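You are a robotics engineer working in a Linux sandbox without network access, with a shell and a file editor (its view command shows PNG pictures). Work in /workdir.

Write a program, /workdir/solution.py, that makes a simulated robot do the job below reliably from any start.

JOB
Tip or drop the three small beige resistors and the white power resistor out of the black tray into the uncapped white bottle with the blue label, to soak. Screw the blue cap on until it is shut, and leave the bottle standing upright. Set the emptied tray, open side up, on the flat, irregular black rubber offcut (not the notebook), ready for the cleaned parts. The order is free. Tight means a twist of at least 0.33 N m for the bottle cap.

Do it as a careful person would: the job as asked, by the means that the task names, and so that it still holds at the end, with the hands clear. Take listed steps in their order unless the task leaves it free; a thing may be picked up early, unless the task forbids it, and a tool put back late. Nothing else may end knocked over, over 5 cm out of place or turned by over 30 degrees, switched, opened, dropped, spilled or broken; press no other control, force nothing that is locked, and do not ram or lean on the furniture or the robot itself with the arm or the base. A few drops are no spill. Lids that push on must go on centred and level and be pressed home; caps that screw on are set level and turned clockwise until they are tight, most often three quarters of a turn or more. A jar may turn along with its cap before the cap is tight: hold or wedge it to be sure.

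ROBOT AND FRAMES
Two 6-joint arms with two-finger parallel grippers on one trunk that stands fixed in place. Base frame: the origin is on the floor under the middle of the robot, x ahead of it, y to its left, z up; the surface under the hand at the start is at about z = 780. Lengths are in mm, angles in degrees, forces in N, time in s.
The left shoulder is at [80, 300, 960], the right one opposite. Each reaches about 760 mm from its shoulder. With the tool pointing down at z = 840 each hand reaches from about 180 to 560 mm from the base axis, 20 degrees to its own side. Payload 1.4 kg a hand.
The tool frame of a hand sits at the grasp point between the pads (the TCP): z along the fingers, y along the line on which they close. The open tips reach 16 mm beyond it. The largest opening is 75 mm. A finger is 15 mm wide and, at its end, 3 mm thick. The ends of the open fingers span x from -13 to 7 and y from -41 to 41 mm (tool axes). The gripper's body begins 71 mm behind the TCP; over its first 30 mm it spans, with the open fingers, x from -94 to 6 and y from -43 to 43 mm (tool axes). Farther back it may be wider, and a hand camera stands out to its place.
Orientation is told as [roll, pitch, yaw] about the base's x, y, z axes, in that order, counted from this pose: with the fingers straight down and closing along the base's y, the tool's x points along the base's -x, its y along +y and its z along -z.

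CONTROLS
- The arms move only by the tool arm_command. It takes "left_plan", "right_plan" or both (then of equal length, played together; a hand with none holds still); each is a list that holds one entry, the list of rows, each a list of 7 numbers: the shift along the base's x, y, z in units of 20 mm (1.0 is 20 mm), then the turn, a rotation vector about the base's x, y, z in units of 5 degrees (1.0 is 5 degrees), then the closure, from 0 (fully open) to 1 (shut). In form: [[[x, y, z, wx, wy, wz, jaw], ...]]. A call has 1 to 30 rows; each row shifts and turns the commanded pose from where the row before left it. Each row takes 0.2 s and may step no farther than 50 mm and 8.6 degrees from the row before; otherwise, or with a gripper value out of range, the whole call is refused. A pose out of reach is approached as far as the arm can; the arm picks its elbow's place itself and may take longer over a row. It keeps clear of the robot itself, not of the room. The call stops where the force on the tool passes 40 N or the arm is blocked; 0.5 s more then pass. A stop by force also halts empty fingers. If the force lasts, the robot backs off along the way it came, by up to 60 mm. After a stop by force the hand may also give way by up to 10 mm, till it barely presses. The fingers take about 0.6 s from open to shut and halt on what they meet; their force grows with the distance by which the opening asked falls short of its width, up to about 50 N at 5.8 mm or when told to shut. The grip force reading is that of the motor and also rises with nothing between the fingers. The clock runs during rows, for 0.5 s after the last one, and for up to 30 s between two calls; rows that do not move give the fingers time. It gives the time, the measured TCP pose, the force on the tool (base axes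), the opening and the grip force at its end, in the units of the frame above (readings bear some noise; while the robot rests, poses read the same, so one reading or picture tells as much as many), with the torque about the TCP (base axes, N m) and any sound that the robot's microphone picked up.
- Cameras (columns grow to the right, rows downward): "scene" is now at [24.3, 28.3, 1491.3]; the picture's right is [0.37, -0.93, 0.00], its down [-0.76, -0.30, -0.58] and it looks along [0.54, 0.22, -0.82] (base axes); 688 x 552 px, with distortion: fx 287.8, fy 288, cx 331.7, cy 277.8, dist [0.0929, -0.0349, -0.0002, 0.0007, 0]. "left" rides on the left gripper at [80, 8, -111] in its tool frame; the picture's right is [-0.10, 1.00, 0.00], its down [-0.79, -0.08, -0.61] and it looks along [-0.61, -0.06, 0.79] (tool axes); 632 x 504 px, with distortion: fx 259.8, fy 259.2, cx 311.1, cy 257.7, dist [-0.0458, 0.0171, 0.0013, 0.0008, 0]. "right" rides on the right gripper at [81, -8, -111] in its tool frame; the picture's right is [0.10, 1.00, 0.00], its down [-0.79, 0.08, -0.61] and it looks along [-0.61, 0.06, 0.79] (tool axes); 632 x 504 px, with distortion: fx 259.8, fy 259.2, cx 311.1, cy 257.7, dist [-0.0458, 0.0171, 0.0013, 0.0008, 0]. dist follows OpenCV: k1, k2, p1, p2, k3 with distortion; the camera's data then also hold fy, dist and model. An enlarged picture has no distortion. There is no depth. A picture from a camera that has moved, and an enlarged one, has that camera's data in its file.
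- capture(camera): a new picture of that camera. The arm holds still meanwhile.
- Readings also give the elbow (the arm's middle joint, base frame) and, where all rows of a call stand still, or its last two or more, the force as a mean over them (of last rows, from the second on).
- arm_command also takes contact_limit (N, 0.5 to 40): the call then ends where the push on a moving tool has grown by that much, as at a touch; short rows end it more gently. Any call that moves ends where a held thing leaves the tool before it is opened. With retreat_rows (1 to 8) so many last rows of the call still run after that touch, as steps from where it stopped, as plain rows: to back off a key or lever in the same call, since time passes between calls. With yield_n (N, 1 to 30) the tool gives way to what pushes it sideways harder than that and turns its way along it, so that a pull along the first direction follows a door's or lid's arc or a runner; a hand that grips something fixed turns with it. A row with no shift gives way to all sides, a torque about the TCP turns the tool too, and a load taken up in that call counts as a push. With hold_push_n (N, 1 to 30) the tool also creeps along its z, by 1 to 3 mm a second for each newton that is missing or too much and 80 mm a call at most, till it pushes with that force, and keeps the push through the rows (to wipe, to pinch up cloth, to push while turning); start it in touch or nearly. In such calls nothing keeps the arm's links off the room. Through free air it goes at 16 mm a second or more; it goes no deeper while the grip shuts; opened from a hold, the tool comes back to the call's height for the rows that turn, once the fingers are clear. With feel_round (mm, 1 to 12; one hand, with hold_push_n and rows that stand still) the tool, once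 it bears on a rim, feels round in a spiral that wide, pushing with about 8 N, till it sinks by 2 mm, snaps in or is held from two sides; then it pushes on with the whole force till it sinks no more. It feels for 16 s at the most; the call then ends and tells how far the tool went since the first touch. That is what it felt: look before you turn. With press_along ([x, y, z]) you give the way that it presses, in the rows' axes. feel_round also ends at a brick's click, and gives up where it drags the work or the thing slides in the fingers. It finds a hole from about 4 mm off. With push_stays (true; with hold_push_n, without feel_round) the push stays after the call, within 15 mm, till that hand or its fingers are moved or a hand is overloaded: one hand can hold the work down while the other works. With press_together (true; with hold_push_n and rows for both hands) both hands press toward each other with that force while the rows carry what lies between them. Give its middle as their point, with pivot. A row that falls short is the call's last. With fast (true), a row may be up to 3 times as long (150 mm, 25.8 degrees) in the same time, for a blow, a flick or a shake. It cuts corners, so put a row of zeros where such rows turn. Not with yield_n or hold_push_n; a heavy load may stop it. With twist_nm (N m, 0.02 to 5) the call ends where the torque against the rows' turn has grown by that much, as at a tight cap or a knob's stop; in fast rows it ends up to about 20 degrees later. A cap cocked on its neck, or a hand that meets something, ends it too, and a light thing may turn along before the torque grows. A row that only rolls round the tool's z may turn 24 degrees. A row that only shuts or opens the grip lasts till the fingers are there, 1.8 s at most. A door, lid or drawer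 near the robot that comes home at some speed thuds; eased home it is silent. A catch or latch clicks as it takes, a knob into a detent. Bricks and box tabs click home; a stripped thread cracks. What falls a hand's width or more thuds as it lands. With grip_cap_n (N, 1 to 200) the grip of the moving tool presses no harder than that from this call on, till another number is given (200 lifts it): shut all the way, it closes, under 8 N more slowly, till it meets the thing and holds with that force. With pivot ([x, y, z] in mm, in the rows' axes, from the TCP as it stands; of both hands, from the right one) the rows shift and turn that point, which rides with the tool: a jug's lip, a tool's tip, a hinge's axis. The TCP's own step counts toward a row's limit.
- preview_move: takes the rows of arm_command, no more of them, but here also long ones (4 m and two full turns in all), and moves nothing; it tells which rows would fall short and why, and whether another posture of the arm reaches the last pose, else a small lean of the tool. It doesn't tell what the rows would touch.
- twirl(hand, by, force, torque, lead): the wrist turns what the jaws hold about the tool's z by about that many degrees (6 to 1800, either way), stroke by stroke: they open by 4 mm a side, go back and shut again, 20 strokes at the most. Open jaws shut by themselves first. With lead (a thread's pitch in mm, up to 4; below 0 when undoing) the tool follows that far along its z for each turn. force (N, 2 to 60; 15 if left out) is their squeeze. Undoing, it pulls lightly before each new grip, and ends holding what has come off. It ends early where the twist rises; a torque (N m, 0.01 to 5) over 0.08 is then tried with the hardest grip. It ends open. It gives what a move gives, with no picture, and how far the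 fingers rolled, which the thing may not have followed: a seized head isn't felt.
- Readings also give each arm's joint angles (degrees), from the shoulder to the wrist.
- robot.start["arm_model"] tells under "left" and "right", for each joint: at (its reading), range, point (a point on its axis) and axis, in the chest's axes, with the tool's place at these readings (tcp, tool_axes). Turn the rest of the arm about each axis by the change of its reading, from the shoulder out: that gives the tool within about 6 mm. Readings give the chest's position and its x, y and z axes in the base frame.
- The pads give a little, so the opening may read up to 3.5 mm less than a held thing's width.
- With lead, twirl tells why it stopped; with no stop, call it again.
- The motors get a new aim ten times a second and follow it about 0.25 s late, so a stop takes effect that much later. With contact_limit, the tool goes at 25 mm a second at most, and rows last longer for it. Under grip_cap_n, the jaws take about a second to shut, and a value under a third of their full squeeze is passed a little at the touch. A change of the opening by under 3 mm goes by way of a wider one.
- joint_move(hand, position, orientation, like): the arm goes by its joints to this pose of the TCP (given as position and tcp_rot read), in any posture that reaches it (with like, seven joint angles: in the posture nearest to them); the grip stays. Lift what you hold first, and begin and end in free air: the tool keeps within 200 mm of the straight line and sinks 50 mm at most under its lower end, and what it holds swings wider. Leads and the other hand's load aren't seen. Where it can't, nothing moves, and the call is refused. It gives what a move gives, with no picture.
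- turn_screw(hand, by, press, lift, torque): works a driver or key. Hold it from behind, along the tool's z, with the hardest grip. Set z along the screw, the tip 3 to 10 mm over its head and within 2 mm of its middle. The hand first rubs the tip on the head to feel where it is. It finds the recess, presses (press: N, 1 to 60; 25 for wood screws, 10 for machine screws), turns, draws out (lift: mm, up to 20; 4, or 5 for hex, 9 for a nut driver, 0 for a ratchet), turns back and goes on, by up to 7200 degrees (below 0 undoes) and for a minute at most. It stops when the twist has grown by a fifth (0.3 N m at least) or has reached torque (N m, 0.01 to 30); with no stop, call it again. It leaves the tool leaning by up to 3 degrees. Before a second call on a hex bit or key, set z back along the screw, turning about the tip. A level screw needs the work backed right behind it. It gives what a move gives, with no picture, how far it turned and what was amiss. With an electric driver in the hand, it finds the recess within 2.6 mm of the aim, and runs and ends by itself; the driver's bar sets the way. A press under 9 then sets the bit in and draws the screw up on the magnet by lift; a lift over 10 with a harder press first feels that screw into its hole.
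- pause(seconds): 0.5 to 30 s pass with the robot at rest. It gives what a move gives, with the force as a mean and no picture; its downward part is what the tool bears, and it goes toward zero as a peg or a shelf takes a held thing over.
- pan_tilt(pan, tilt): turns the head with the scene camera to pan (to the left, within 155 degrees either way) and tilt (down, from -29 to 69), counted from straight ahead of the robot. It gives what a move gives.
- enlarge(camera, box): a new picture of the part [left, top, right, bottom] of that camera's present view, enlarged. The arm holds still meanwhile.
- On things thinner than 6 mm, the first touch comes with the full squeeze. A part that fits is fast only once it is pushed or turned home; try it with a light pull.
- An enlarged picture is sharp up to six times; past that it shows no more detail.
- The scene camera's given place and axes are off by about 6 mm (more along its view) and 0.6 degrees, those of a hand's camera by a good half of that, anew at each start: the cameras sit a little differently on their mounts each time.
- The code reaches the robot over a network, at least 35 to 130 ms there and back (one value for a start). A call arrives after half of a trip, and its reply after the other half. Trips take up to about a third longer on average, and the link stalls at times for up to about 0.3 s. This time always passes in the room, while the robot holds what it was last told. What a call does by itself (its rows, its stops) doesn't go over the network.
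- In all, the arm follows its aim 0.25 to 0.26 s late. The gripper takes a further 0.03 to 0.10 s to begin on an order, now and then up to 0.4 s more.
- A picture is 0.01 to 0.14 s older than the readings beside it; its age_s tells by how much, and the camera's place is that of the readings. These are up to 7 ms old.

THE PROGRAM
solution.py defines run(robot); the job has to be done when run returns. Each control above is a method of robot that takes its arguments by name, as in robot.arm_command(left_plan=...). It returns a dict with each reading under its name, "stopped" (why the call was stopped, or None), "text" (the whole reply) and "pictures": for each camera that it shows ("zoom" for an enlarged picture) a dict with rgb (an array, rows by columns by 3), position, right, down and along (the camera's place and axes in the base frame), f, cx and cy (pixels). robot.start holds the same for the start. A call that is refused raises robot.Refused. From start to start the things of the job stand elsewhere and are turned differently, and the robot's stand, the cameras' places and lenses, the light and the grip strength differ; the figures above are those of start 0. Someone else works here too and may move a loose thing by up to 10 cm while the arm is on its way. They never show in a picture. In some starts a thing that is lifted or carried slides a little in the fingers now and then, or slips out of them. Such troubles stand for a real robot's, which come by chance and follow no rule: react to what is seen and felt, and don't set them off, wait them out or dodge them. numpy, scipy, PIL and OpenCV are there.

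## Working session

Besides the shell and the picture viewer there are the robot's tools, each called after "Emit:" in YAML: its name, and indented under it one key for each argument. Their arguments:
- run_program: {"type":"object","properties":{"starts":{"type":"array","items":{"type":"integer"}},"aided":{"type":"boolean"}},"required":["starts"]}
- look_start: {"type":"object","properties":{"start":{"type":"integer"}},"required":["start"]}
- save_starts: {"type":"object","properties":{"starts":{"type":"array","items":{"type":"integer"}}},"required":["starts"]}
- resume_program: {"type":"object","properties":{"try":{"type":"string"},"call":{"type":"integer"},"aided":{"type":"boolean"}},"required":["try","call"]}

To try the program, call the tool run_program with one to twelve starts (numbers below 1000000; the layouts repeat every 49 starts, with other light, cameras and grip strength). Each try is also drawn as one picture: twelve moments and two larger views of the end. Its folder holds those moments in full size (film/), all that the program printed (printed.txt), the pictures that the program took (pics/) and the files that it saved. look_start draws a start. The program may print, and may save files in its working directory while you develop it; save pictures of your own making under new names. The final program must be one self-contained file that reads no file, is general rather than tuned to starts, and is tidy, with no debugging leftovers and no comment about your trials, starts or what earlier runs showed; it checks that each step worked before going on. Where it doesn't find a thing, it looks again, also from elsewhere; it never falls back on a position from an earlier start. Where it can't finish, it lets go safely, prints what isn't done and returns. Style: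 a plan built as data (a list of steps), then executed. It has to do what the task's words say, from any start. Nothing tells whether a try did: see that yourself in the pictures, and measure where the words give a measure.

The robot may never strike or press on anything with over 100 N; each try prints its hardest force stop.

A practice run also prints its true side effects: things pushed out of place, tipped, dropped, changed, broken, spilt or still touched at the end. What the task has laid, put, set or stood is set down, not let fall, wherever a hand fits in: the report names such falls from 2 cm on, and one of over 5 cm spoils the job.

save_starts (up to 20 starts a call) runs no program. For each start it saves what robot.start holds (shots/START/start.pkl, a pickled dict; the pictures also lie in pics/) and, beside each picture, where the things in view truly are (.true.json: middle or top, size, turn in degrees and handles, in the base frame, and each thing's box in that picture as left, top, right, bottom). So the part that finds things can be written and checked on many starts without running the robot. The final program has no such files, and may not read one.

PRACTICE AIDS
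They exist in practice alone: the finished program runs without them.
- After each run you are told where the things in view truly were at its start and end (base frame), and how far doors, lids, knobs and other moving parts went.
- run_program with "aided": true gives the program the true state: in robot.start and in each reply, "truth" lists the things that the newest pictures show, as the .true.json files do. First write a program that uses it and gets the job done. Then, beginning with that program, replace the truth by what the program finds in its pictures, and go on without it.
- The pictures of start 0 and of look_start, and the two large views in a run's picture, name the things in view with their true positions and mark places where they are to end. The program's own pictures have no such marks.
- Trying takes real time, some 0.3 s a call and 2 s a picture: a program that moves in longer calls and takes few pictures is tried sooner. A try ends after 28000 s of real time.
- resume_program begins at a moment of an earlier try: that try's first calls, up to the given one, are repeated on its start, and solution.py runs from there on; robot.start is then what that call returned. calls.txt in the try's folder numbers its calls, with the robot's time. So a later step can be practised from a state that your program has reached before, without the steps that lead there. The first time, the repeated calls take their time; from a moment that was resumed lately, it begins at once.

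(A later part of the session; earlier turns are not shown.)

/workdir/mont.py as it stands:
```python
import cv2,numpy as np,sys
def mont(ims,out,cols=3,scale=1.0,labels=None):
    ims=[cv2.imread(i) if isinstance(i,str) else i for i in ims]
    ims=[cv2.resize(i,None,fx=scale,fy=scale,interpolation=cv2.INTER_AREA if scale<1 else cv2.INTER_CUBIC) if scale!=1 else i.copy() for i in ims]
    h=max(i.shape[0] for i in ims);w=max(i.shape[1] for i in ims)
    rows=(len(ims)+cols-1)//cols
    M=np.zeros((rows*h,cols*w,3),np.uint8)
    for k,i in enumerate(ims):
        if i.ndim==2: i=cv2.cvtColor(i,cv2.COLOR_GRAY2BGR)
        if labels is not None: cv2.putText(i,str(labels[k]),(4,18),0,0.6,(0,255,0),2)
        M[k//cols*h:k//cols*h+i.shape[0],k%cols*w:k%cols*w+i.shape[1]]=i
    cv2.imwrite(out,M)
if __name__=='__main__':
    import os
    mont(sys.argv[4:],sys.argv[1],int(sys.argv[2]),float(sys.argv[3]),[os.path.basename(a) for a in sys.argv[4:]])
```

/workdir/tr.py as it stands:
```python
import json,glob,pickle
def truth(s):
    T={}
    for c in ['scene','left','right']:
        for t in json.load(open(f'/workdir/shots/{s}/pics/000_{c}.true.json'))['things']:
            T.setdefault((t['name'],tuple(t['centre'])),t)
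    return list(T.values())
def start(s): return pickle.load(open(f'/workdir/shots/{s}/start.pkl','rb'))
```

View /workdir/v/m0.png

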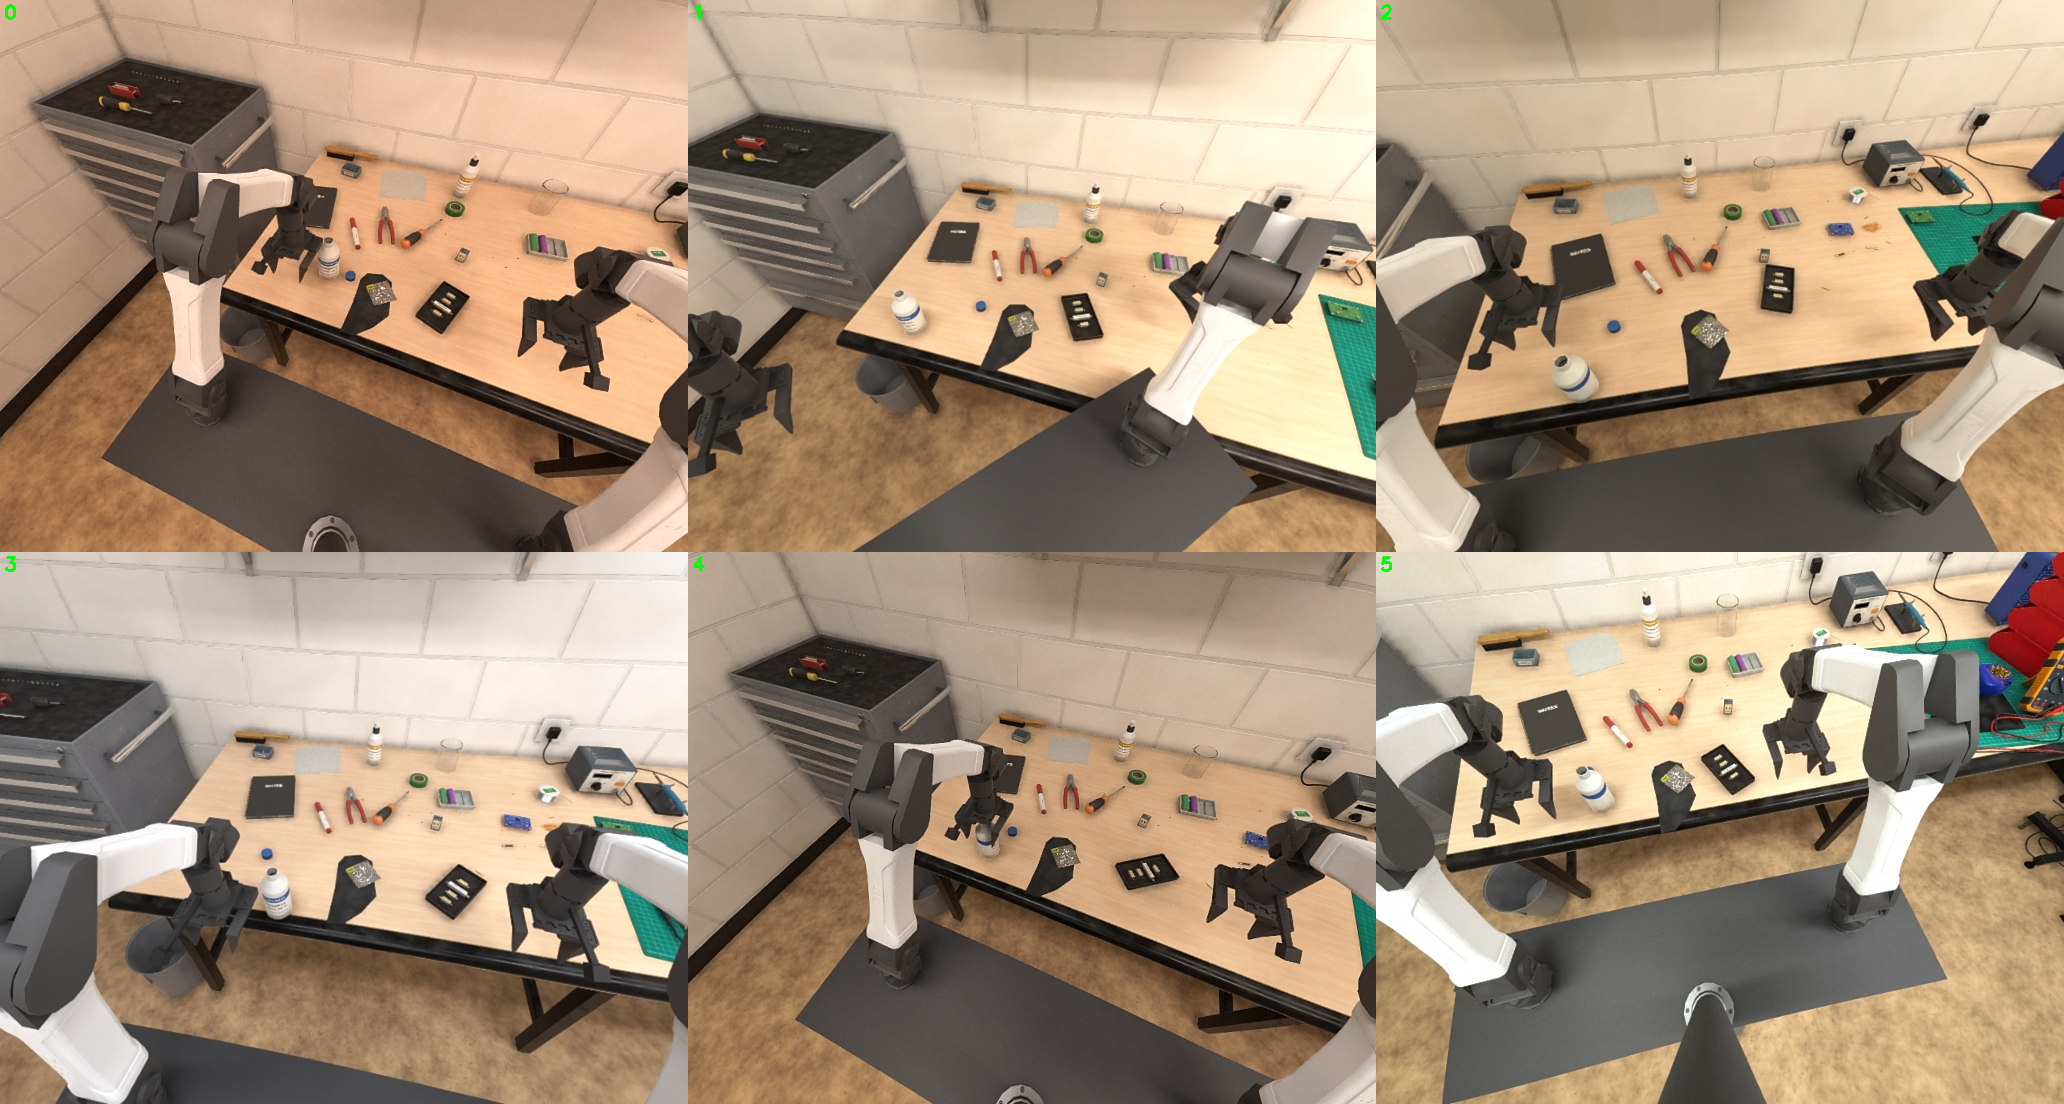

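View /workdir/v/m1.png

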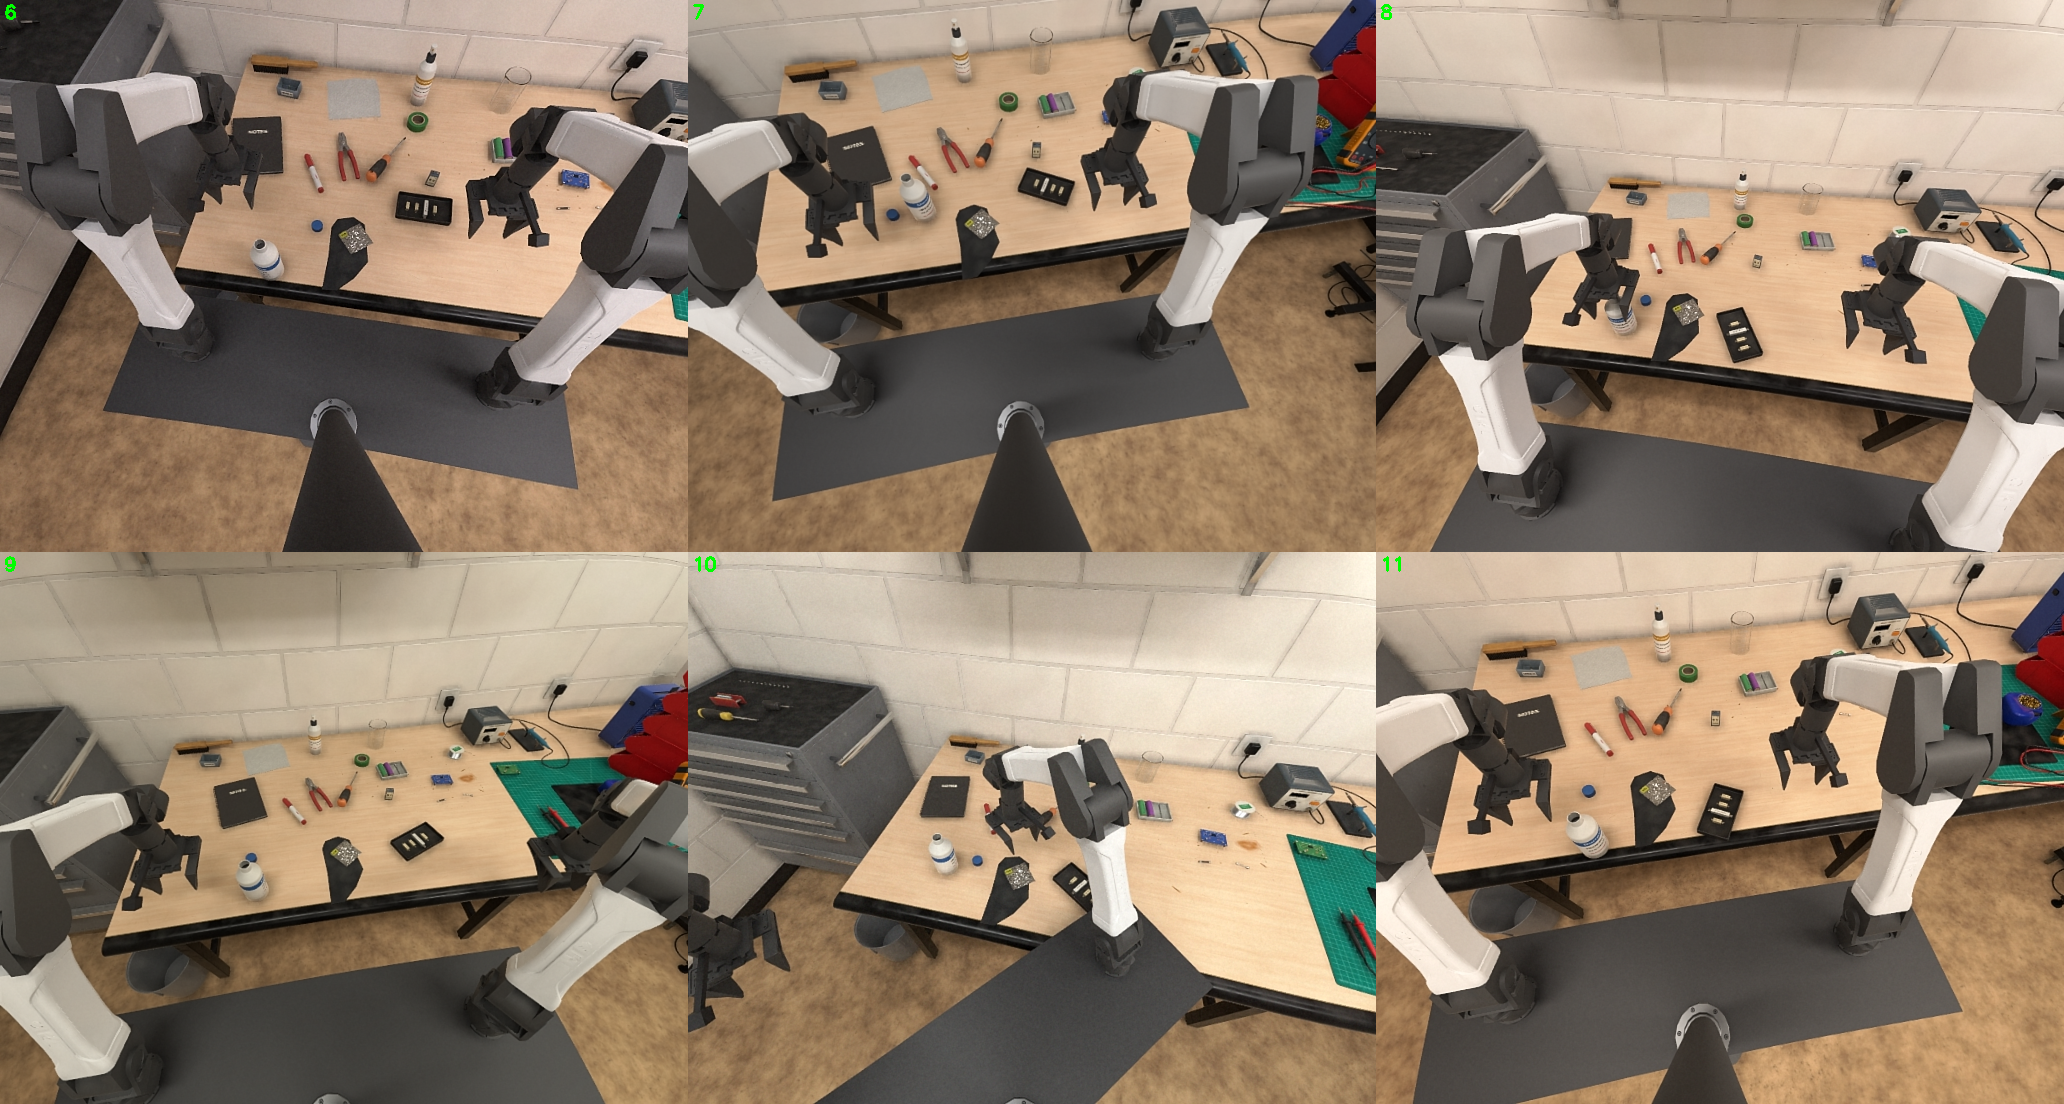

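```bash
cd /workdir; cat > solution.py <<'E'
import numpy as np, cv2, pickle
def proj(p,X):
    d=np.array(X,float)-p['position']; x=d@p['right']/(d@p['along']); y=d@p['down']/(d@p['along'])
    k=p['dist']; r2=x*x+y*y; s=1+k[0]*r2+k[1]*r2*r2
    return p['cx']+p['f']*x*s,p['cy']+p['fy']*y*s
def run(robot):
    s=robot.start
    print(s['truth'])
    T={t['name']:t for t in s['truth']} if isinstance(s['truth'],list) else None
    r=robot.arm_command(left_plan=[[[0,0,1.5,0,0,0,0]]*4],right_plan=[[[0,0,1.5,0,0,0,0]]*4])
    print(r['text']); print(r.keys(), r['pictures'].keys())
    for i in range(2):
        r=robot.arm_command(left_plan=[[[0,0,0,0,0,0,0]]*2],right_plan=[[[0,0,0,0,0,0,0]]*2])
        print(r['left_position'],r['right_position'],r['left_tcp_rot'],r['right_tcp_rot'])
    p=s['pictures']['scene']
    for n in ['alcohol bottle','screw tray','antistatic rubber offcut']:
        u,v=proj(p,T[n]['centre'])
        r=robot.enlarge(camera='scene',box=[int(u-50),int(v-40),int(u+50),int(v+40)])
        print(r['text']); print({k:(v if k!='rgb' else v.shape) for k,v in r['pictures']['zoom'].items()})
    u,v=proj(p,[420,-300,1060])
    r=robot.enlarge(camera='scene',box=[int(u-100),int(v-80),min(687,int(u+100)),int(v+80)])
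    r=robot.preview_move(right_plan=[[[5,9,-5,0,0,0,0],[20,0,0,0,0,0,0]]]); print(r)
    r=robot.arm_command(right_plan=[[[1,1.55,0,0,0,-0.7,0]]*6+[[0,0,-1.5,0,0,0,0.5]]*5])
    print(r['text'])
    r=robot.capture(camera='right'); print(r['text'],r['truth'])
    r=robot.enlarge(camera='right',box=[211,100,411,260])
    r=robot.arm_command(left_plan=[[[1,-0.6,0,0,0,0,0]]*6+[[0,0,-1,0,0,0,0]]*2])
    print(r['text'])
    r=robot.capture(camera='left')
    r=robot.enlarge(camera='left',box=[231,150,391,280])
E
```

```text
(no output)
```

Emit:
run_program:
  starts: [0]
  aided: true

```text
start 0: the program ran to its end; ended at 7 s after 14 calls; force stops 0; side effects: none; picture: runs/003_start0/film.png
truly, at the start (base frame, mm): small resistor middle [558.0, -128.0, 788.0], turned 69.0 degrees; alcohol bottle middle [513.0, 228.0, 852.0], turned -81.0 degrees; small resistor middle [535.0, -119.0, 788.0], turned 69.0 degrees; small resistor middle [488.0, -101.0, 788.0], turned 69.0 degrees; power resistor middle [511.0, -110.0, 789.0], turned 69.0 degrees; screw tray middle [516.0, -112.0, 788.0], turned 69.0 degrees; antistatic rubber offcut middle [455.0, 73.0, 781.0], turned -90.0 degrees; bottle cap middle [520.0, 160.0, 787.0], turned -90.0 degrees; empty antistatic bag middle [500.0, 59.0, 784.0], turned -52.0 degrees; marker pen middle [695.0, 205.0, 789.0], turned 28.0 degrees; nine volt battery middle [710.0, -135.0, 804.0], turned -102.0 degrees; notebook middle [770.0, 395.0, 786.0], turned -77.0 degrees; glass fuse middle [680.0, -600.0, 783.0], turned -20.0 degrees; pliers middle [773.0, 113.0, 788.0], turned 18.0 degrees
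truly, at the end (base frame, mm): small resistor middle [558.0, -128.0, 788.0], turned 69.0 degrees; alcohol bottle middle [513.0, 228.0, 852.0], turned -81.0 degrees; small resistor middle [535.0, -119.0, 788.0], turned 69.0 degrees; small resistor middle [488.0, -101.0, 788.0], turned 69.0 degrees; power resistor middle [511.0, -110.0, 789.0], turned 69.0 degrees; screw tray middle [516.0, -112.0, 788.0], turned 69.0 degrees; antistatic rubber offcut middle [455.0, 73.0, 781.0], turned -90.0 degrees; bottle cap middle [520.0, 160.0, 787.0], turned -90.0 degrees; empty antistatic bag middle [500.0, 59.0, 784.0], turned -52.0 degrees; marker pen middle [695.0, 205.0, 789.0], turned 28.0 degrees; nine volt battery middle [710.0, -135.0, 804.0], turned -102.0 degrees; notebook middle [770.0, 395.0, 786.0], turned -77.0 degrees
lcohol bottle', 'centre': [513.0, 228.0, 852.0], 'size': [62.0, 62.0, 145.0], 'yaw': -81.0, 'tilt': 0, 'foot_top_z': [780.0, 925.0]}, {'name': 'small resistor', 'centre': [535.0, -119.0, 788.0], 'size': [34.0, 9.0, 9.0], 'yaw': 69.0, 'tilt': 0, 'foot_top_z': [784.0, 793.0]}, {'name': 'small resistor', 'centre': [488.0, -101.0, 788.0], 'size': [34.0, 9.0, 9.0], 'yaw': 69.0, 'tilt': 0, 'foot_top_z': [784.0, 793.0]}, {'name': 'power resistor', 'centre': [511.0, -110.0, 789.0], 'size': [64.0, 10.0, 10.0], 'yaw': 69.0, 'tilt': 0, 'foot_top_z': [784.0, 794.0]}, {'name': 'screw tray', 'centre': [516.0, -112.0, 788.0], 'size': [82.0, 150.0, 16.0], 'yaw': 69.0, 'tilt': 0, 'foot_top_z': [780.0, 796.0]}, {'name': 'antistatic rubber offcut', 'centre': [455.0, 73.0, 781.0], 'size': [112.0, 225.0, 2.0], 'yaw': -90.0, 'tilt': 0, 'foot_top_z': [780.0, 782.0]}, {'name': 'bottle cap', 'centre': [520.0, 160.0, 787.0], 'size': [31.0, 31.0, 15.0], 'yaw': -90.0, 'tilt':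 0, 'foot_top_z': [780.0, 795.0]}, {'name': 'empty antistatic bag', 'centre': [500.0, 59.0, 784.0], 'size': [70.0, 70.0, 5.0], 'yaw': -52.0, 'tilt': 0, 'foot_top_z': [781.0, 786.0]}, {'name': 'marker pen', 'centre': [695.0, 205.0, 789.0], 'size': [135.0, 20.0, 18.0], 'yaw': 28.0, 'tilt': 0, 'foot_top_z': [780.0, 798.0]}, {'name': 'nine volt battery', 'centre': [710.0, -135.0, 804.0], 'size': [26.0, 17.0, 48.0], 'yaw': -102.0, 'tilt': 0, 'foot_top_z': [780.0, 828.0]}, {'name': 'notebook', 'centre': [770.0, 395.0, 786.0], 'size': [155.0, 210.0, 13.0], 'yaw': -77.0, 'tilt': 0, 'foot_top_z': [780.0, 793.0]}]
time_s: 6.4
left_position: [410.0, 292.3, 1005.2]
left_tcp_rot: [0.3, -0.6, -0.6]
left_contact_force: [-8.3, 0.9, -4.3]
left_torque: [0.02, -0.09, -0.07]
left_gripper_width: 75.0
left_grip_force: 0.0
left_joint angles: [1.3, 28.2, 0.0, 63.3, 87.8, 90.4, 0.8]
left_elbow: [205.1, 297.1, 1193.1]
left hand out of reach, approached as far as the arm can: row 1 (row 1: joint 4 at its end (1 is at the shoulder); short by 8.0 mm and 0.0 degrees)
right_position: [410.9, -278.7, 1004.0]
right_tcp_rot: [0.2, -0.9, -2.4]
right_contact_force: [-4.4, -0.9, -2.8]
right_torque: [0.0, -0.04, 0.04]
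right_gripper_width: 75.0
right_grip_force: 0.0
right_joint angles: [2.8, 28.2, 0.0, 63.6, 87.2, 89.9, 5.2]
right_elbow: [204.9, -293.0, 1193.0]
left joints allow a turn about the tool's z of: [120.0, -120.0]
chest position: [-0.0, -0.1, 960.2]
chest axes: [[1.0, 0.0, 0.0], [0.0, 1.0, 0.0], [0.0, 0.0, 1.0]]
head pan, tilt: [21.9, 54.7]
```

```bash
cd /workdir/runs/003_start0; ls -R . | head -70; cat calls.txt | cut -c1-200; cut -c1-600 printed.txt | grep -v -e chest -e elbow -e grip_force
```

```text
.:
calls.txt
film
film.png
pics
printed.txt
solution.py

./film:
00_0s.png
01_0s.png
02_0s.png
03_5s.png
04_5s.png
05_5s.png
06_5s.png
07_5s.png
08_5s.png
09_7s.png
10_7s.png
11_7s.png

./pics:
000_left.json
000_left.png
000_right.json
000_right.png
000_scene.json
000_scene.png
004_zoom.json
004_zoom.png
005_zoom.json
005_zoom.png
006_zoom.json
006_zoom.png
007_zoom.json
007_zoom.png
011_right.json
011_right.png
012_zoom.json
012_zoom.png
014_left.json
014_left.png
015_zoom.json
015_zoom.png
1 1.4 s arm_command
2 2.5 s arm_command
3 3.6 s arm_command
4 3.7 s enlarge
5 3.9 s enlarge
6 4.0 s enlarge
7 4.2 s enlarge
8 4.4 s preview_move
9 5.2 s arm_command
10 5.4 s capture
11 5.5 s enlarge
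12 6.4 s arm_command
13 6.5 s capture
14 6.7 s enlarge
[{'name': 'small resistor', 'centre': [558.0, -128.0, 788.0], 'size': [34.0, 9.0, 9.0], 'yaw': 69.0, 'tilt': 0, 'foot_top_z': [784.0, 793.0]}, {'name': 'alcohol bottle', 'centre': [513.0, 228.0, 852.0], 'size': [62.0, 62.0, 145.0], 'yaw': -81.0, 'tilt': 0, 'foot_top_z': [780.0, 925.0]}, {'name': 'small resistor', 'centre': [535.0, -119.0, 788.0], 'size': [34.0, 9.0, 9.0], 'yaw': 69.0, 'tilt': 0, 'foot_top_z': [784.0, 793.0]}, {'name': 'small resistor', 'centre': [488.0, -101.0, 788.0], 'size': [34.0, 9.0, 9.0], 'yaw': 69.0, 'tilt': 0, 'foot_top_z': [784.0, 793.0]}, {'name': 'power resistor', '
time_s: 1.4
left_position: [397.5, 299.4, 1003.9]
left_tcp_rot: [0.4, -0.3, -0.6]
left_contact_force: [-3.1, 0.6, -2.7]
left_torque: [-0.03, -0.06, -0.02]
left_gripper_width: 75.0
left_joint angles: [0.4, 25.1, 0.0, 68.3, 86.3, 90.4, -0.2]
right_position: [395.3, -302.4, 1001.3]
right_tcp_rot: [0.1, 0.3, 0.0]
right_contact_force: [-6.0, 0.1, -5.0]
right_torque: [-0.03, -0.04, -0.02]
right_gripper_width: 75.0
right_joint angles: [-0.4, 25.0, 0.0, 69.1, 86.1, 89.9, -0.4]
left joints allow a turn about the tool's z of: [120.0, -120.0]
right joints allow a turn about the tool's z of: [120.0, -120.0]
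head pan, tilt: [21.9, 54.7]
[397.7, 299.3, 1003.9] [395.3, -302.0, 1001.5] [0.4, -0.3, -0.6] [0.1, 0.2, 0.0]
[397.7, 299.3, 1003.9] [395.4, -302.0, 1001.6] [0.4, -0.3, -0.6] [0.1, 0.2, 0.0]
6.88 times; it has an f, cx and cy of its own
{'position': array([  24.3,   28.3, 1491.3]), 'right': array([ 0.373 , -0.9278,  0.    ]), 'down': array([-0.7571, -0.3044, -0.578 ]), 'along': array([ 0.5363,  0.2156, -0.816 ]), 'f': 1979.4, 'cx': 355.5, 'cy': 422.6, 'age_s': 0.06, 'rgb': (548, 688, 3)}
6.91 times; it has an f, cx and cy of its own
{'position': array([  24.3,   28.3, 1491.3]), 'right': array([ 0.373 , -0.9278,  0.    ]), 'down': array([-0.7571, -0.3044, -0.578 ]), 'along': array([ 0.5363,  0.2156, -0.816 ]), 'f': 1989.5, 'cx': -422.5, 'cy': 87.9, 'age_s': 0.088, 'rgb': (548, 688, 3)}
6.88 times; it has an f, cx and cy of its own
{'position': array([  24.3,   28.3, 1491.3]), 'right': array([ 0.373 , -0.9278,  0.    ]), 'down': array([-0.7571, -0.3044, -0.578 ]), 'along': array([ 0.5363,  0.2156, -0.816 ]), 'f': 1979.4, 'cx': 62.8, 'cy': 108.4, 'age_s': 0.068, 'rgb': (548, 688, 3)}
{'stopped': None, 'text': 'right hand would fall short: row 1, 2 (row 1: joint 4 at its end (1 is at the shoulder); short by 36.0 mm and 0.0 degrees; no clear posture reaches the last pose from here)', 'right hand would fall short': 'row 1, 2 (row 1: joint 4 at its end (1 is at the shoulder); short by 36.0 mm and 0.0 degrees; no clear posture reaches the last pose from here)', 'truth': [{'name': 'small resistor', 'centre': [558.0, -128.0, 788.0], 'size': [34.0, 9.0, 9.0], 'yaw': 69.0, 'tilt': 0, 'foot_top_z': [784.0, 793.0]}, {'name': 'alcohol bottle', 'centre': [513.0, 228.0, 852.0], 'size': 
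time_s: 5.2
left_position: [397.7, 299.7, 1004.0]
left_tcp_rot: [0.4, -0.4, -0.5]
left_contact_force: [0.0, -0.2, -0.7]
left_torque: [-0.02, -0.07, 0.0]
left_gripper_width: 75.0
left_joint angles: [0.3, 25.1, 0.0, 68.3, 86.2, 90.4, -0.2]
right_position: [410.7, -278.9, 1003.9]
right_tcp_rot: [0.2, -0.9, -2.4]
right_contact_force: [-8.0, -2.0, -2.9]
right_torque: [0.06, -0.06, 0.07]
right_gripper_width: 75.0
right_joint angles: [2.8, 28.2, 0.0, 63.6, 87.3, 89.9, 5.2]
right hand out of reach, approached as far as the arm can: row 1 (row 1: joint 4 at its end (1 is at the shoulder); short by 8.0 mm and 1.0 degrees)
right joints allow a turn about the tool's z of: [110.0, -130.0]
head pan, tilt: [21.9, 54.7]
taken [{'name': 'small resistor', 'centre': [558.0, -128.0, 788.0], 'size': [34.0, 9.0, 9.0], 'yaw': 69.0, 'tilt': 0, 'foot_top_z': [784.0, 793.0]}, {'name': 'alcohol bottle', 'centre': [513.0, 228.0, 852.0], 'size': [62.0, 62.0, 145.0], 'yaw': -81.0, 'tilt': 0, 'foot_top_z': [780.0, 925.0]}, {'name': 'small resistor', 'centre': [535.0, -119.0, 788.0], 'size': [34.0, 9.0, 9.0], 'yaw': 69.0, 'tilt': 0, 'foot_top_z': [784.0, 793.0]}, {'name': 'small resistor', 'centre': [488.0, -101.0, 788.0], 'size': [34.0, 9.0, 9.0], 'yaw': 69.0, 'tilt': 0, 'foot_top_z': [784.0, 793.0]}, {'name': 'power resist
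time_s: 6.4
left_position: [410.0, 292.3, 1005.2]
left_tcp_rot: [0.3, -0.6, -0.6]
left_contact_force: [-8.3, 0.9, -4.3]
left_torque: [0.02, -0.09, -0.07]
left_gripper_width: 75.0
left_joint angles: [1.3, 28.2, 0.0, 63.3, 87.8, 90.4, 0.8]
left hand out of reach, approached as far as the arm can: row 1 (row 1: joint 4 at its end (1 is at the shoulder); short by 8.0 mm and 0.0 degrees)
right_position: [410.9, -278.7, 1004.0]
right_tcp_rot: [0.2, -0.9, -2.4]
right_contact_force: [-4.4, -0.9, -2.8]
right_torque: [0.0, -0.04, 0.04]
right_gripper_width: 75.0
right_joint angles: [2.8, 28.2, 0.0, 63.6, 87.2, 89.9, 5.2]
left joints allow a turn about the tool's z of: [120.0, -120.0]
head pan, tilt: [21.9, 54.7]
```

```bash
cd /workdir; P=runs/003_start0/pics; python mont.py v/a.png 2 1 $P/004_zoom.png $P/005_zoom.png $P/006_zoom.png $P/007_zoom.png
```

```text
(no output)
```

View /workdir/v/a.png

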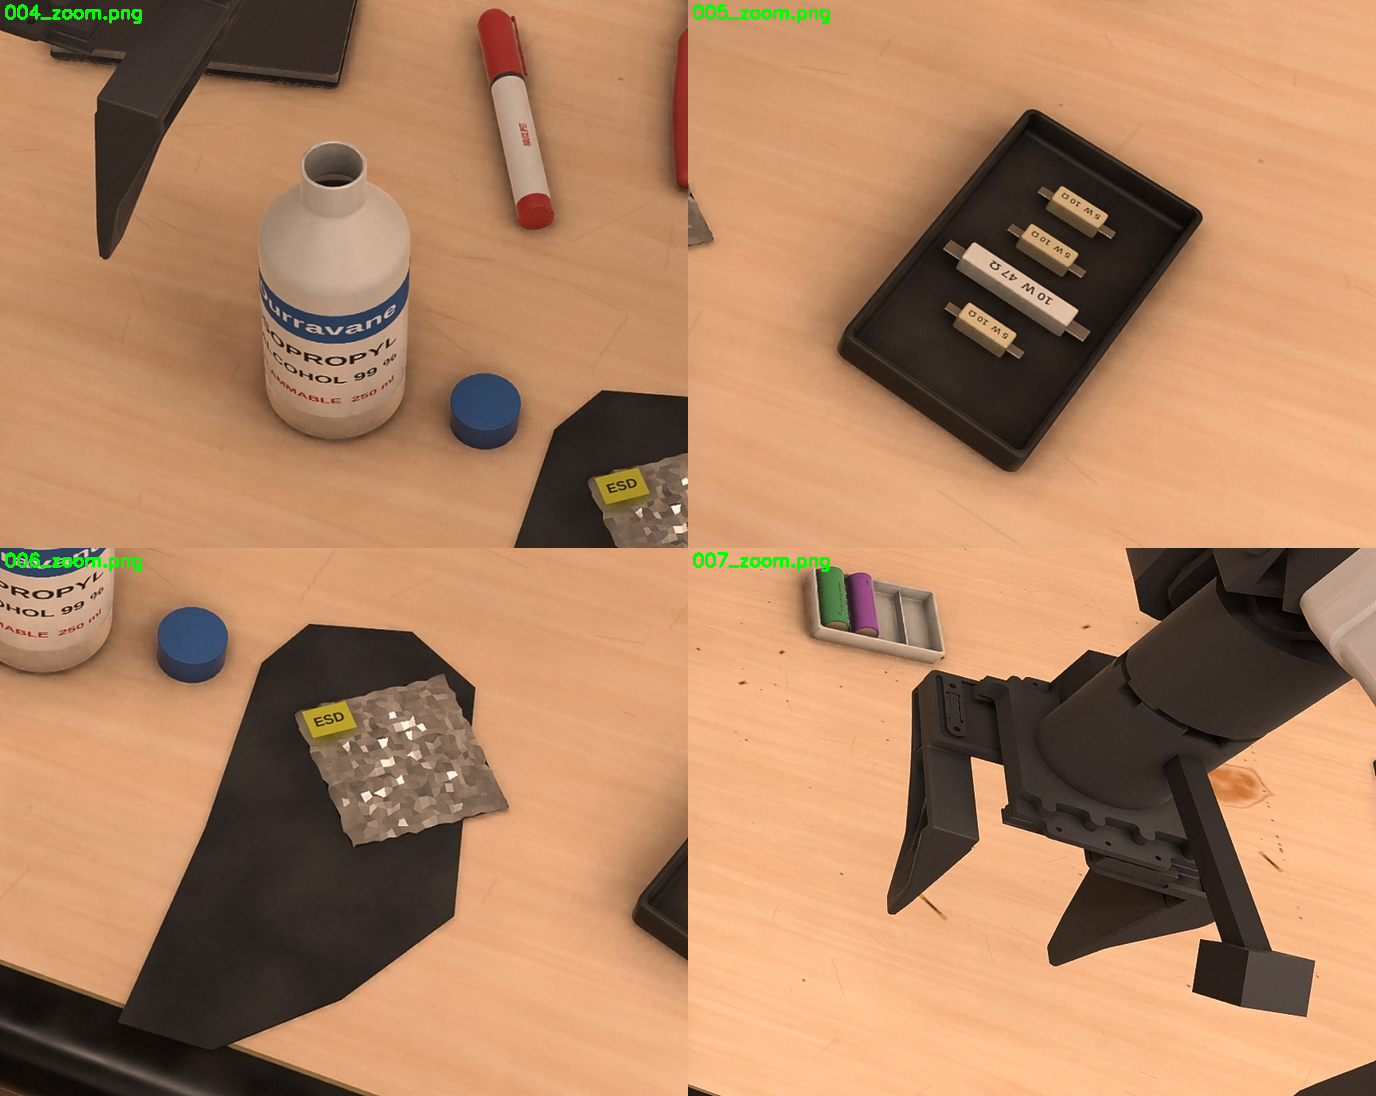

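```bash
cd /workdir; cat > kin0.py <<'E'
from tr import *
import numpy as np
from scipy.spatial.transform import Rotation as Ro
np.set_printoptions(precision=2,suppress=True,linewidth=160)
def fk_all(m,q):
    R=np.eye(3);t=np.zeros(3);out=[]
    for i in range(7):
        a=np.array(m['axis'][i]);p=np.array(m['point'][i])
        if not a.any(): continue
        a=a/np.linalg.norm(a)
        out.append((R@p+t,R@a))
        Q=Ro.from_rotvec(a*np.radians(q[i]-m['at'][i])).as_matrix()
        t=R@(p-Q@p)+t;R=R@Q
    return out,R@np.array(m['tcp'])+t,R@np.array(m['tool_axes']).T
if __name__=='__main__':
  for s in [0,1,25]:
    for h in ['left','right']:
        m=start(s)['arm_model'][h]
        o,p,R=fk_all(m,[0,0,0,90,0,90,0])
        print(s,h,m['at'],start(s)[h+'_tcp_rot']);
        if s<2:
          for a in o: print('  ',*a)
        print(p,R.ravel())
E
python kin0.py
```

```text
0 left [0.3, 26.79, 0.0, 93.21, 59.79, 90.38, -0.24] [0.4, -0.2, -0.5]
   [ 60.  300.  -40.9] [ 0.  0. -1.]
   [ 80. 300.   0.] [0. 1. 0.]
   [ 79.99 299.94 264.04] [ 0.  1. -0.]
   [325.   300.   324.08] [0. 1. 0.]
   [399.04 300.01 363.51] [-0.  0.  1.]
   [434.3  299.96 324.08] [-1.  0. -0.]
[565.34 299.97 280.1 ] [ 0.  0.  1.  0.  1. -0. -1. -0.  0.]
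0 right [-0.28, 26.8, 0.0, 93.3, 59.79, 89.92, -0.34] [0.1, -0.1, 0.1]
   [  60.  -300.   -40.9] [0. 0. 1.]
   [  80. -300.    0.] [0. 1. 0.]
   [  79.99 -299.92  263.95] [0. 1. 0.]
   [ 325.   -299.94  324.03] [ 0.  1. -0.]
   [ 398.98 -299.94  363.48] [ 0. -0. -1.]
   [ 434.31 -299.99  324.02] [1. 0. 0.]
[ 565.32 -300.02  280.06] [ 0. -0.  1.  0.  1.  0. -1.  0.  0.]
1 left [0.31, 26.71, 0.0, 93.28, 59.54, 90.39, -0.19] [0.4, -0.5, -0.5]
   [ 60.  300.  -40.9] [ 0.  0. -1.]
   [ 80.   300.01   0.  ] [-0.  1.  0.]
   [ 80.05 299.95 263.99] [-0.  1. -0.]
   [324.98 299.96 323.95] [-0.  1.  0.]
   [398.91 299.98 363.54] [-0. -0.  1.]
   [434.28 300.02 324.05] [-1. -0. -0.]
[565.23 300.06 279.97] [ 0. -0.  1.  0.  1.  0. -1.  0.  0.]
1 right [-61.63, 24.06, 0.0, 97.17, 58.15, 90.55, -61.49] [-0.8, 0.2, -0.1]
   [  60.  -300.   -40.9] [0. 0. 1.]
   [  80. -300.    0.] [-0.  1.  0.]
   [  80.01 -299.95  264.04] [-0.  1. -0.]
   [ 325.03 -299.97  323.96] [-0.  1.  0.]
   [ 398.96 -300.04  363.48] [-0. -0. -1.]
   [ 434.34 -300.03  323.93] [1. 0. 0.]
[ 565.3  -299.98  279.97] [-0. -0.  1.  0.  1.  0. -1.  0.  0.]
25 left [0.31, 25.95, 0.0, 91.24, 61.75, 89.76, -0.25] [-0.2, -1.1, -0.6]
[565.36 300.07 279.96] [-0. -0.  1.  0.  1. -0. -1.  0. -0.]
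25 right [-0.26, 26.69, 0.0, 93.34, 59.74, 90.5, -0.29] [-0.5, -0.2, 0.0]
[ 565.33 -299.99  280.03] [-0.  0.  1.  0.  1. -0. -1.  0. -0.]
```

```bash
cd /workdir; mkdir -p src; cat > src/kin.py <<'E'
import numpy as np
import cv2
from scipy.spatial.transform import Rotation
UP = np.array([0.0, 0.0, 1.0])
SIDE = {"left": 1.0, "right": -1.0}
TOOL_DOWN = np.diag([-1.0, 1.0, -1.0])

def unit(v):
    v = np.asarray(v, float)
    return v / np.linalg.norm(v, axis=-1, keepdims=True)
def turn(rotvec):
    return Rotation.from_rotvec(np.asarray(rotvec, float), degrees=True).as_matrix()
def turn_between(a, b):
    return Rotation.from_matrix(b @ a.T).as_rotvec(degrees=True)
def tool(heading=0.0, lean=0.0, roll=0.0):
    """Tool axes: fingers down, leant by `lean` toward `heading`, rolled anticlockwise as seen from behind"""
    return turn([0, 0, heading]) @ turn([0, -lean, 0]) @ turn([0, 0, roll]) @ TOOL_DOWN
def joints_for(hand, p, R):
    wrist = np.asarray(p) - 44.0 * R[:, 0] - 166.3 * R[:, 2] - [60.0, 300.0 * SIDE[hand], 960.0]
    swing = np.arctan2(wrist[1], wrist[0])
    out = np.array([np.cos(swing), np.sin(swing), 0.0])
    across = np.array([-out[1], out[0], 0.0])
    yaw = np.arcsin(np.clip(R[:, 2] @ across, -1, 1))
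    dip = np.arctan2(-R[2, 2], R[:, 2] @ out)
    r, h = wrist @ out - 20.0 - 74.0 * np.cos(dip), wrist[2] + 74.0 * np.sin(dip)
    span, upper, fore = np.hypot(r, h), 264.0, 252.24
    if not 30 < span < upper + fore:
        return None
    bend = np.arccos((span ** 2 - upper ** 2 - fore ** 2) / (2 * upper * fore))
    lift = np.arctan2(r, h) - np.arctan2(fore * np.sin(bend), upper + fore * np.cos(bend))
    elbow = bend + np.arctan2(60.0, 245.0)
    under = -np.sin(dip) * out - np.cos(dip) * UP
    roll = np.arctan2(under @ R[:, 1], under @ R[:, 0])
    q = np.degrees([-swing, lift, 0.0, elbow, dip - lift - elbow + np.pi / 2, yaw, roll])
    q[[0, 5, 6]] *= SIDE[hand]
    q[5] += 90.0
    return q
JOINT_RANGE = np.array([[-148, 173], [-88, 118], [-99, 99], [14, 175], [-88, 88], [2, 178], [-118, 118]], float)
def slack(hand, p, R):
    q = joints_for(hand, p, R)
    if q is None: return -99.0
    return float(min((q - JOINT_RANGE[:, 0]).min(), (JOINT_RANGE[:, 1] - q).min()))
E
cat > t1.py <<'E'
from kin0 import *
exec(open('src/kin.py').read())
rng=np.random.default_rng(0)
for h in SIDE:
    m=start(0)['arm_model'][h]
    for k in range(3):
        q=np.array([0,30,0,90,20,90,0])+rng.uniform(-40,40,7)*[1,1,0,1,1,1,2]
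        o,p,R=fk_all(m,q); print(q,joints_for(h,p+[0,0,960],R)-q)
for z in [790,830,870,930,960,1000]:
    for lean,roll in [(0,0),(0,60),(0,100),(10,0),(20,0),(30,0),(45,0),(70,0),(90,0)]:
        rs=[r for r in range(50,800,5) if slack('right',[60+r,-300,z],tool(0,lean,roll))>4]
        print(f'{lean}/{roll}:',(rs[0],rs[-1]) if rs else None,end=' ')
    print(z)
E
python t1.py
```

```text
[ 10.96  11.58   0.    51.32  45.06 123.02  17.06] [ 0.    0.02  0.   -0.04  0.01 -0.   -0.  ]
[ 18.36  33.49   0.   115.27 -19.78 118.59 -74.63] [ 0.    0.01  0.   -0.03  0.01  0.   -0.  ]
[ 18.37   4.05   0.    93.32   3.98  83.81 -75.47] [ 0.    0.01  0.   -0.03  0.01  0.    0.  ]
[-30.06  43.65   0.    99.23  10.69 129.78  76.93] [-0.   -0.01  0.    0.01 -0.01 -0.   -0.  ]
[ 14.84  42.04   0.    81.11  -9.19 107.72   4.06] [-0.   -0.    0.   -0.01  0.   -0.    0.  ]
[-15.18  28.87   0.   124.72   8.62  95.72 -28.5 ] [-0.    0.01  0.   -0.02  0.   -0.    0.  ]
0/0: (55, 485) 0/60: (65, 505) 0/100: (95, 535) 10/0: (90, 525) 20/0: (135, 570) 30/0: (190, 610) 45/0: (260, 670) 70/0: (400, 740) 90/0: (585, 760) 790
0/0: (50, 475) 0/60: (50, 495) 0/100: (50, 525) 10/0: (50, 520) 20/0: (50, 560) 30/0: (125, 605) 45/0: (235, 665) 70/0: (335, 745) 90/0: (565, 765) 830
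0/0: (50, 460) 0/60: (50, 480) 0/100: (50, 510) 10/0: (50, 510) 20/0: (50, 550) 30/0: (70, 595) 45/0: (135, 660) 70/0: (330, 745) 90/0: (530, 770) 870
0/0: (50, 420) 0/60: (50, 440) 0/100: (70, 470) 10/0: (50, 480) 20/0: (50, 530) 30/0: (50, 575) 45/0: (105, 645) 70/0: (275, 735) 90/0: (430, 775) 930
0/0: (65, 390) 0/60: (80, 410) 0/100: (105, 440) 10/0: (55, 460) 20/0: (55, 515) 30/0: (50, 560) 45/0: (90, 630) 70/0: (205, 730) 90/0: (355, 770) 960
0/0: (135, 320) 0/60: (150, 340) 0/100: (180, 370) 10/0: (100, 420) 20/0: (80, 490) 30/0: (65, 540) 45/0: (90, 610) 70/0: (185, 720) 90/0: (320, 765) 1000
```

```bash
cd /workdir; cat > src/x_base.py <<'E'
import pickle
def proj(p,X):
    d=np.array(X,float)-p['position']; x=d@p['right']/(d@p['along']); y=d@p['down']/(d@p['along'])
    k=p.get('dist',[0,0]); r2=x*x+y*y; s=1+k[0]*r2+k[1]*r2*r2
    return np.array([p['cx']+p['f']*x*s,p['cy']+p.get('fy',p['f'])*y*s])
np.set_printoptions(precision=1,suppress=True,linewidth=160)
class X:
    def __init__(s,robot):
        s.robot=robot; s.r=robot.start; s.jaw={h:1-s.r[h+'_gripper_width']/75 for h in SIDE}; s.cmd={h:s.pose(h) for h in SIDE}; s.log=[]
        s.scene=robot.start['pictures'].get('scene')
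    def pose(s,h):
        return np.array(s.r[h+'_position']),Rotation.from_euler('xyz',s.r[h+'_tcp_rot'],degrees=True).as_matrix()@TOOL_DOWN
    def go(s,h,p=None,R=None,jaw=None,step=30,rstep=7,hold=0,meas=False,**kw):
        p0,R0=s.pose(h) if meas else s.cmd[h]
        p=p0 if p is None else np.array(p,float); R=R0 if R is None else R
        if jaw is not None: s.jaw[h]=jaw
        w=turn_between(R0,R); n=int(max(1,np.ceil(np.linalg.norm(p-p0)/step),np.ceil(np.linalg.norm(w)/rstep)))
        j=float(np.clip(s.jaw[h],0,1))
        rows=[[*map(float,(p-p0)/n/20),*map(float,w/n/5),j]]*n+[[0,0,0,0,0,0,j]]*hold
        for i in range(0,len(rows),30):
            s.r=s.robot.arm_command(**{h+'_plan':[rows[i:i+30]]},**kw)
        s.cmd[h]=(p,R); a,A=s.pose(h)
        extra=[l for l in s.r['text'].split('\n') if not l.startswith(('left_','right_','chest','head','time','left joints','right joints'))]
        print(h,'to',p,'err',a-p,turn_between(R,A),'F',s.r[h+'_contact_force'],s.r[h+'_torque'],'w',s.r[h+'_gripper_width'],s.r[h+'_grip_force'],s.r['stopped'],extra)
    def keep(s,name,pic):
        s.log.append(dict(name=name,pic=pic,r={k:v for k,v in s.r.items() if k!='pictures'})); return pic
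    def cap(s,c,name=''):
        p=s.robot.capture(camera=c)['pictures'][c]
        if c=='scene': s.scene=p
        return s.keep(name or c,p)
    def zoom(s,c,box,name=''):
        return s.keep(name or 'z'+c,s.robot.enlarge(camera=c,box=[int(b) for b in box])['pictures']['zoom'])
    def szoom(s,P,w=57,name=''):
        u,v=proj(s.scene,P); u=np.clip(u,w,687-w); v=np.clip(v,w*.8,551-w*.8)
        return s.zoom('scene',[u-w,v-w*.8,u+w,v+w*.8],name)
    def save(s): pickle.dump(s.log,open('log.pkl','wb'))
E
cat > src/x2.py <<'E'
def run(robot):
    x=X(robot)
    robot.pan_tilt(pan=0,tilt=55)
    x.go('left',[350,330,990],tool(0,10))
    x.go('right',[350,-330,990],tool(0,10))
    x.cap('scene')
    for P in [[520,200,800],[480,50,780],[510,-110,780]]: x.szoom(P,75)
    x.go('right',[480,-130,900],tool(24,10)); x.cap('right')
    x.go('right',[480,-130,840],tool(24,0),jaw=0.7); x.cap('right'); x.szoom([480,-130,840])
    for d in [2,2,2,-2,-2,-2,5,-5]:
        x.go('right',x.cmd['right'][0]+[0,d,0])
    for d in [2,2,2,-2,-2,-2,0,0]:
        x.go('right',x.cmd['right'][0]+[0,0,d])
    x.go('right',[490,-110,830],tool(69,0),jaw=0.7); x.cap('right'); x.zoom('right',[231,180,391,308]);x.szoom([490,-110,830])
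    x.go('right',[450,-110,950],tool(24,30),jaw=0)
    x.go('right',[450,100,960],tool(70,90),jaw=0); x.cap('right'); x.szoom([430,40,960],90)
    x.go('right',[450,100,960],tool(70,90,80),jaw=0); x.szoom([430,40,960],90)
    x.go('right',[450,100,960],tool(70,90,80),jaw=1,hold=4); x.szoom([430,40,960],90)
    x.go('right',[450,100,960],tool(70,90,-45),jaw=0); x.szoom([430,40,960],90)
    x.go('right',[350,-200,980],tool(20,30))
    x.go('left',[510,228,970],tool(-9,15)); x.cap('left'); x.szoom([510,228,940])
    x.save()
E
cat src/kin.py src/x_base.py src/x2.py > solution.py
```

```text
(no output)
```

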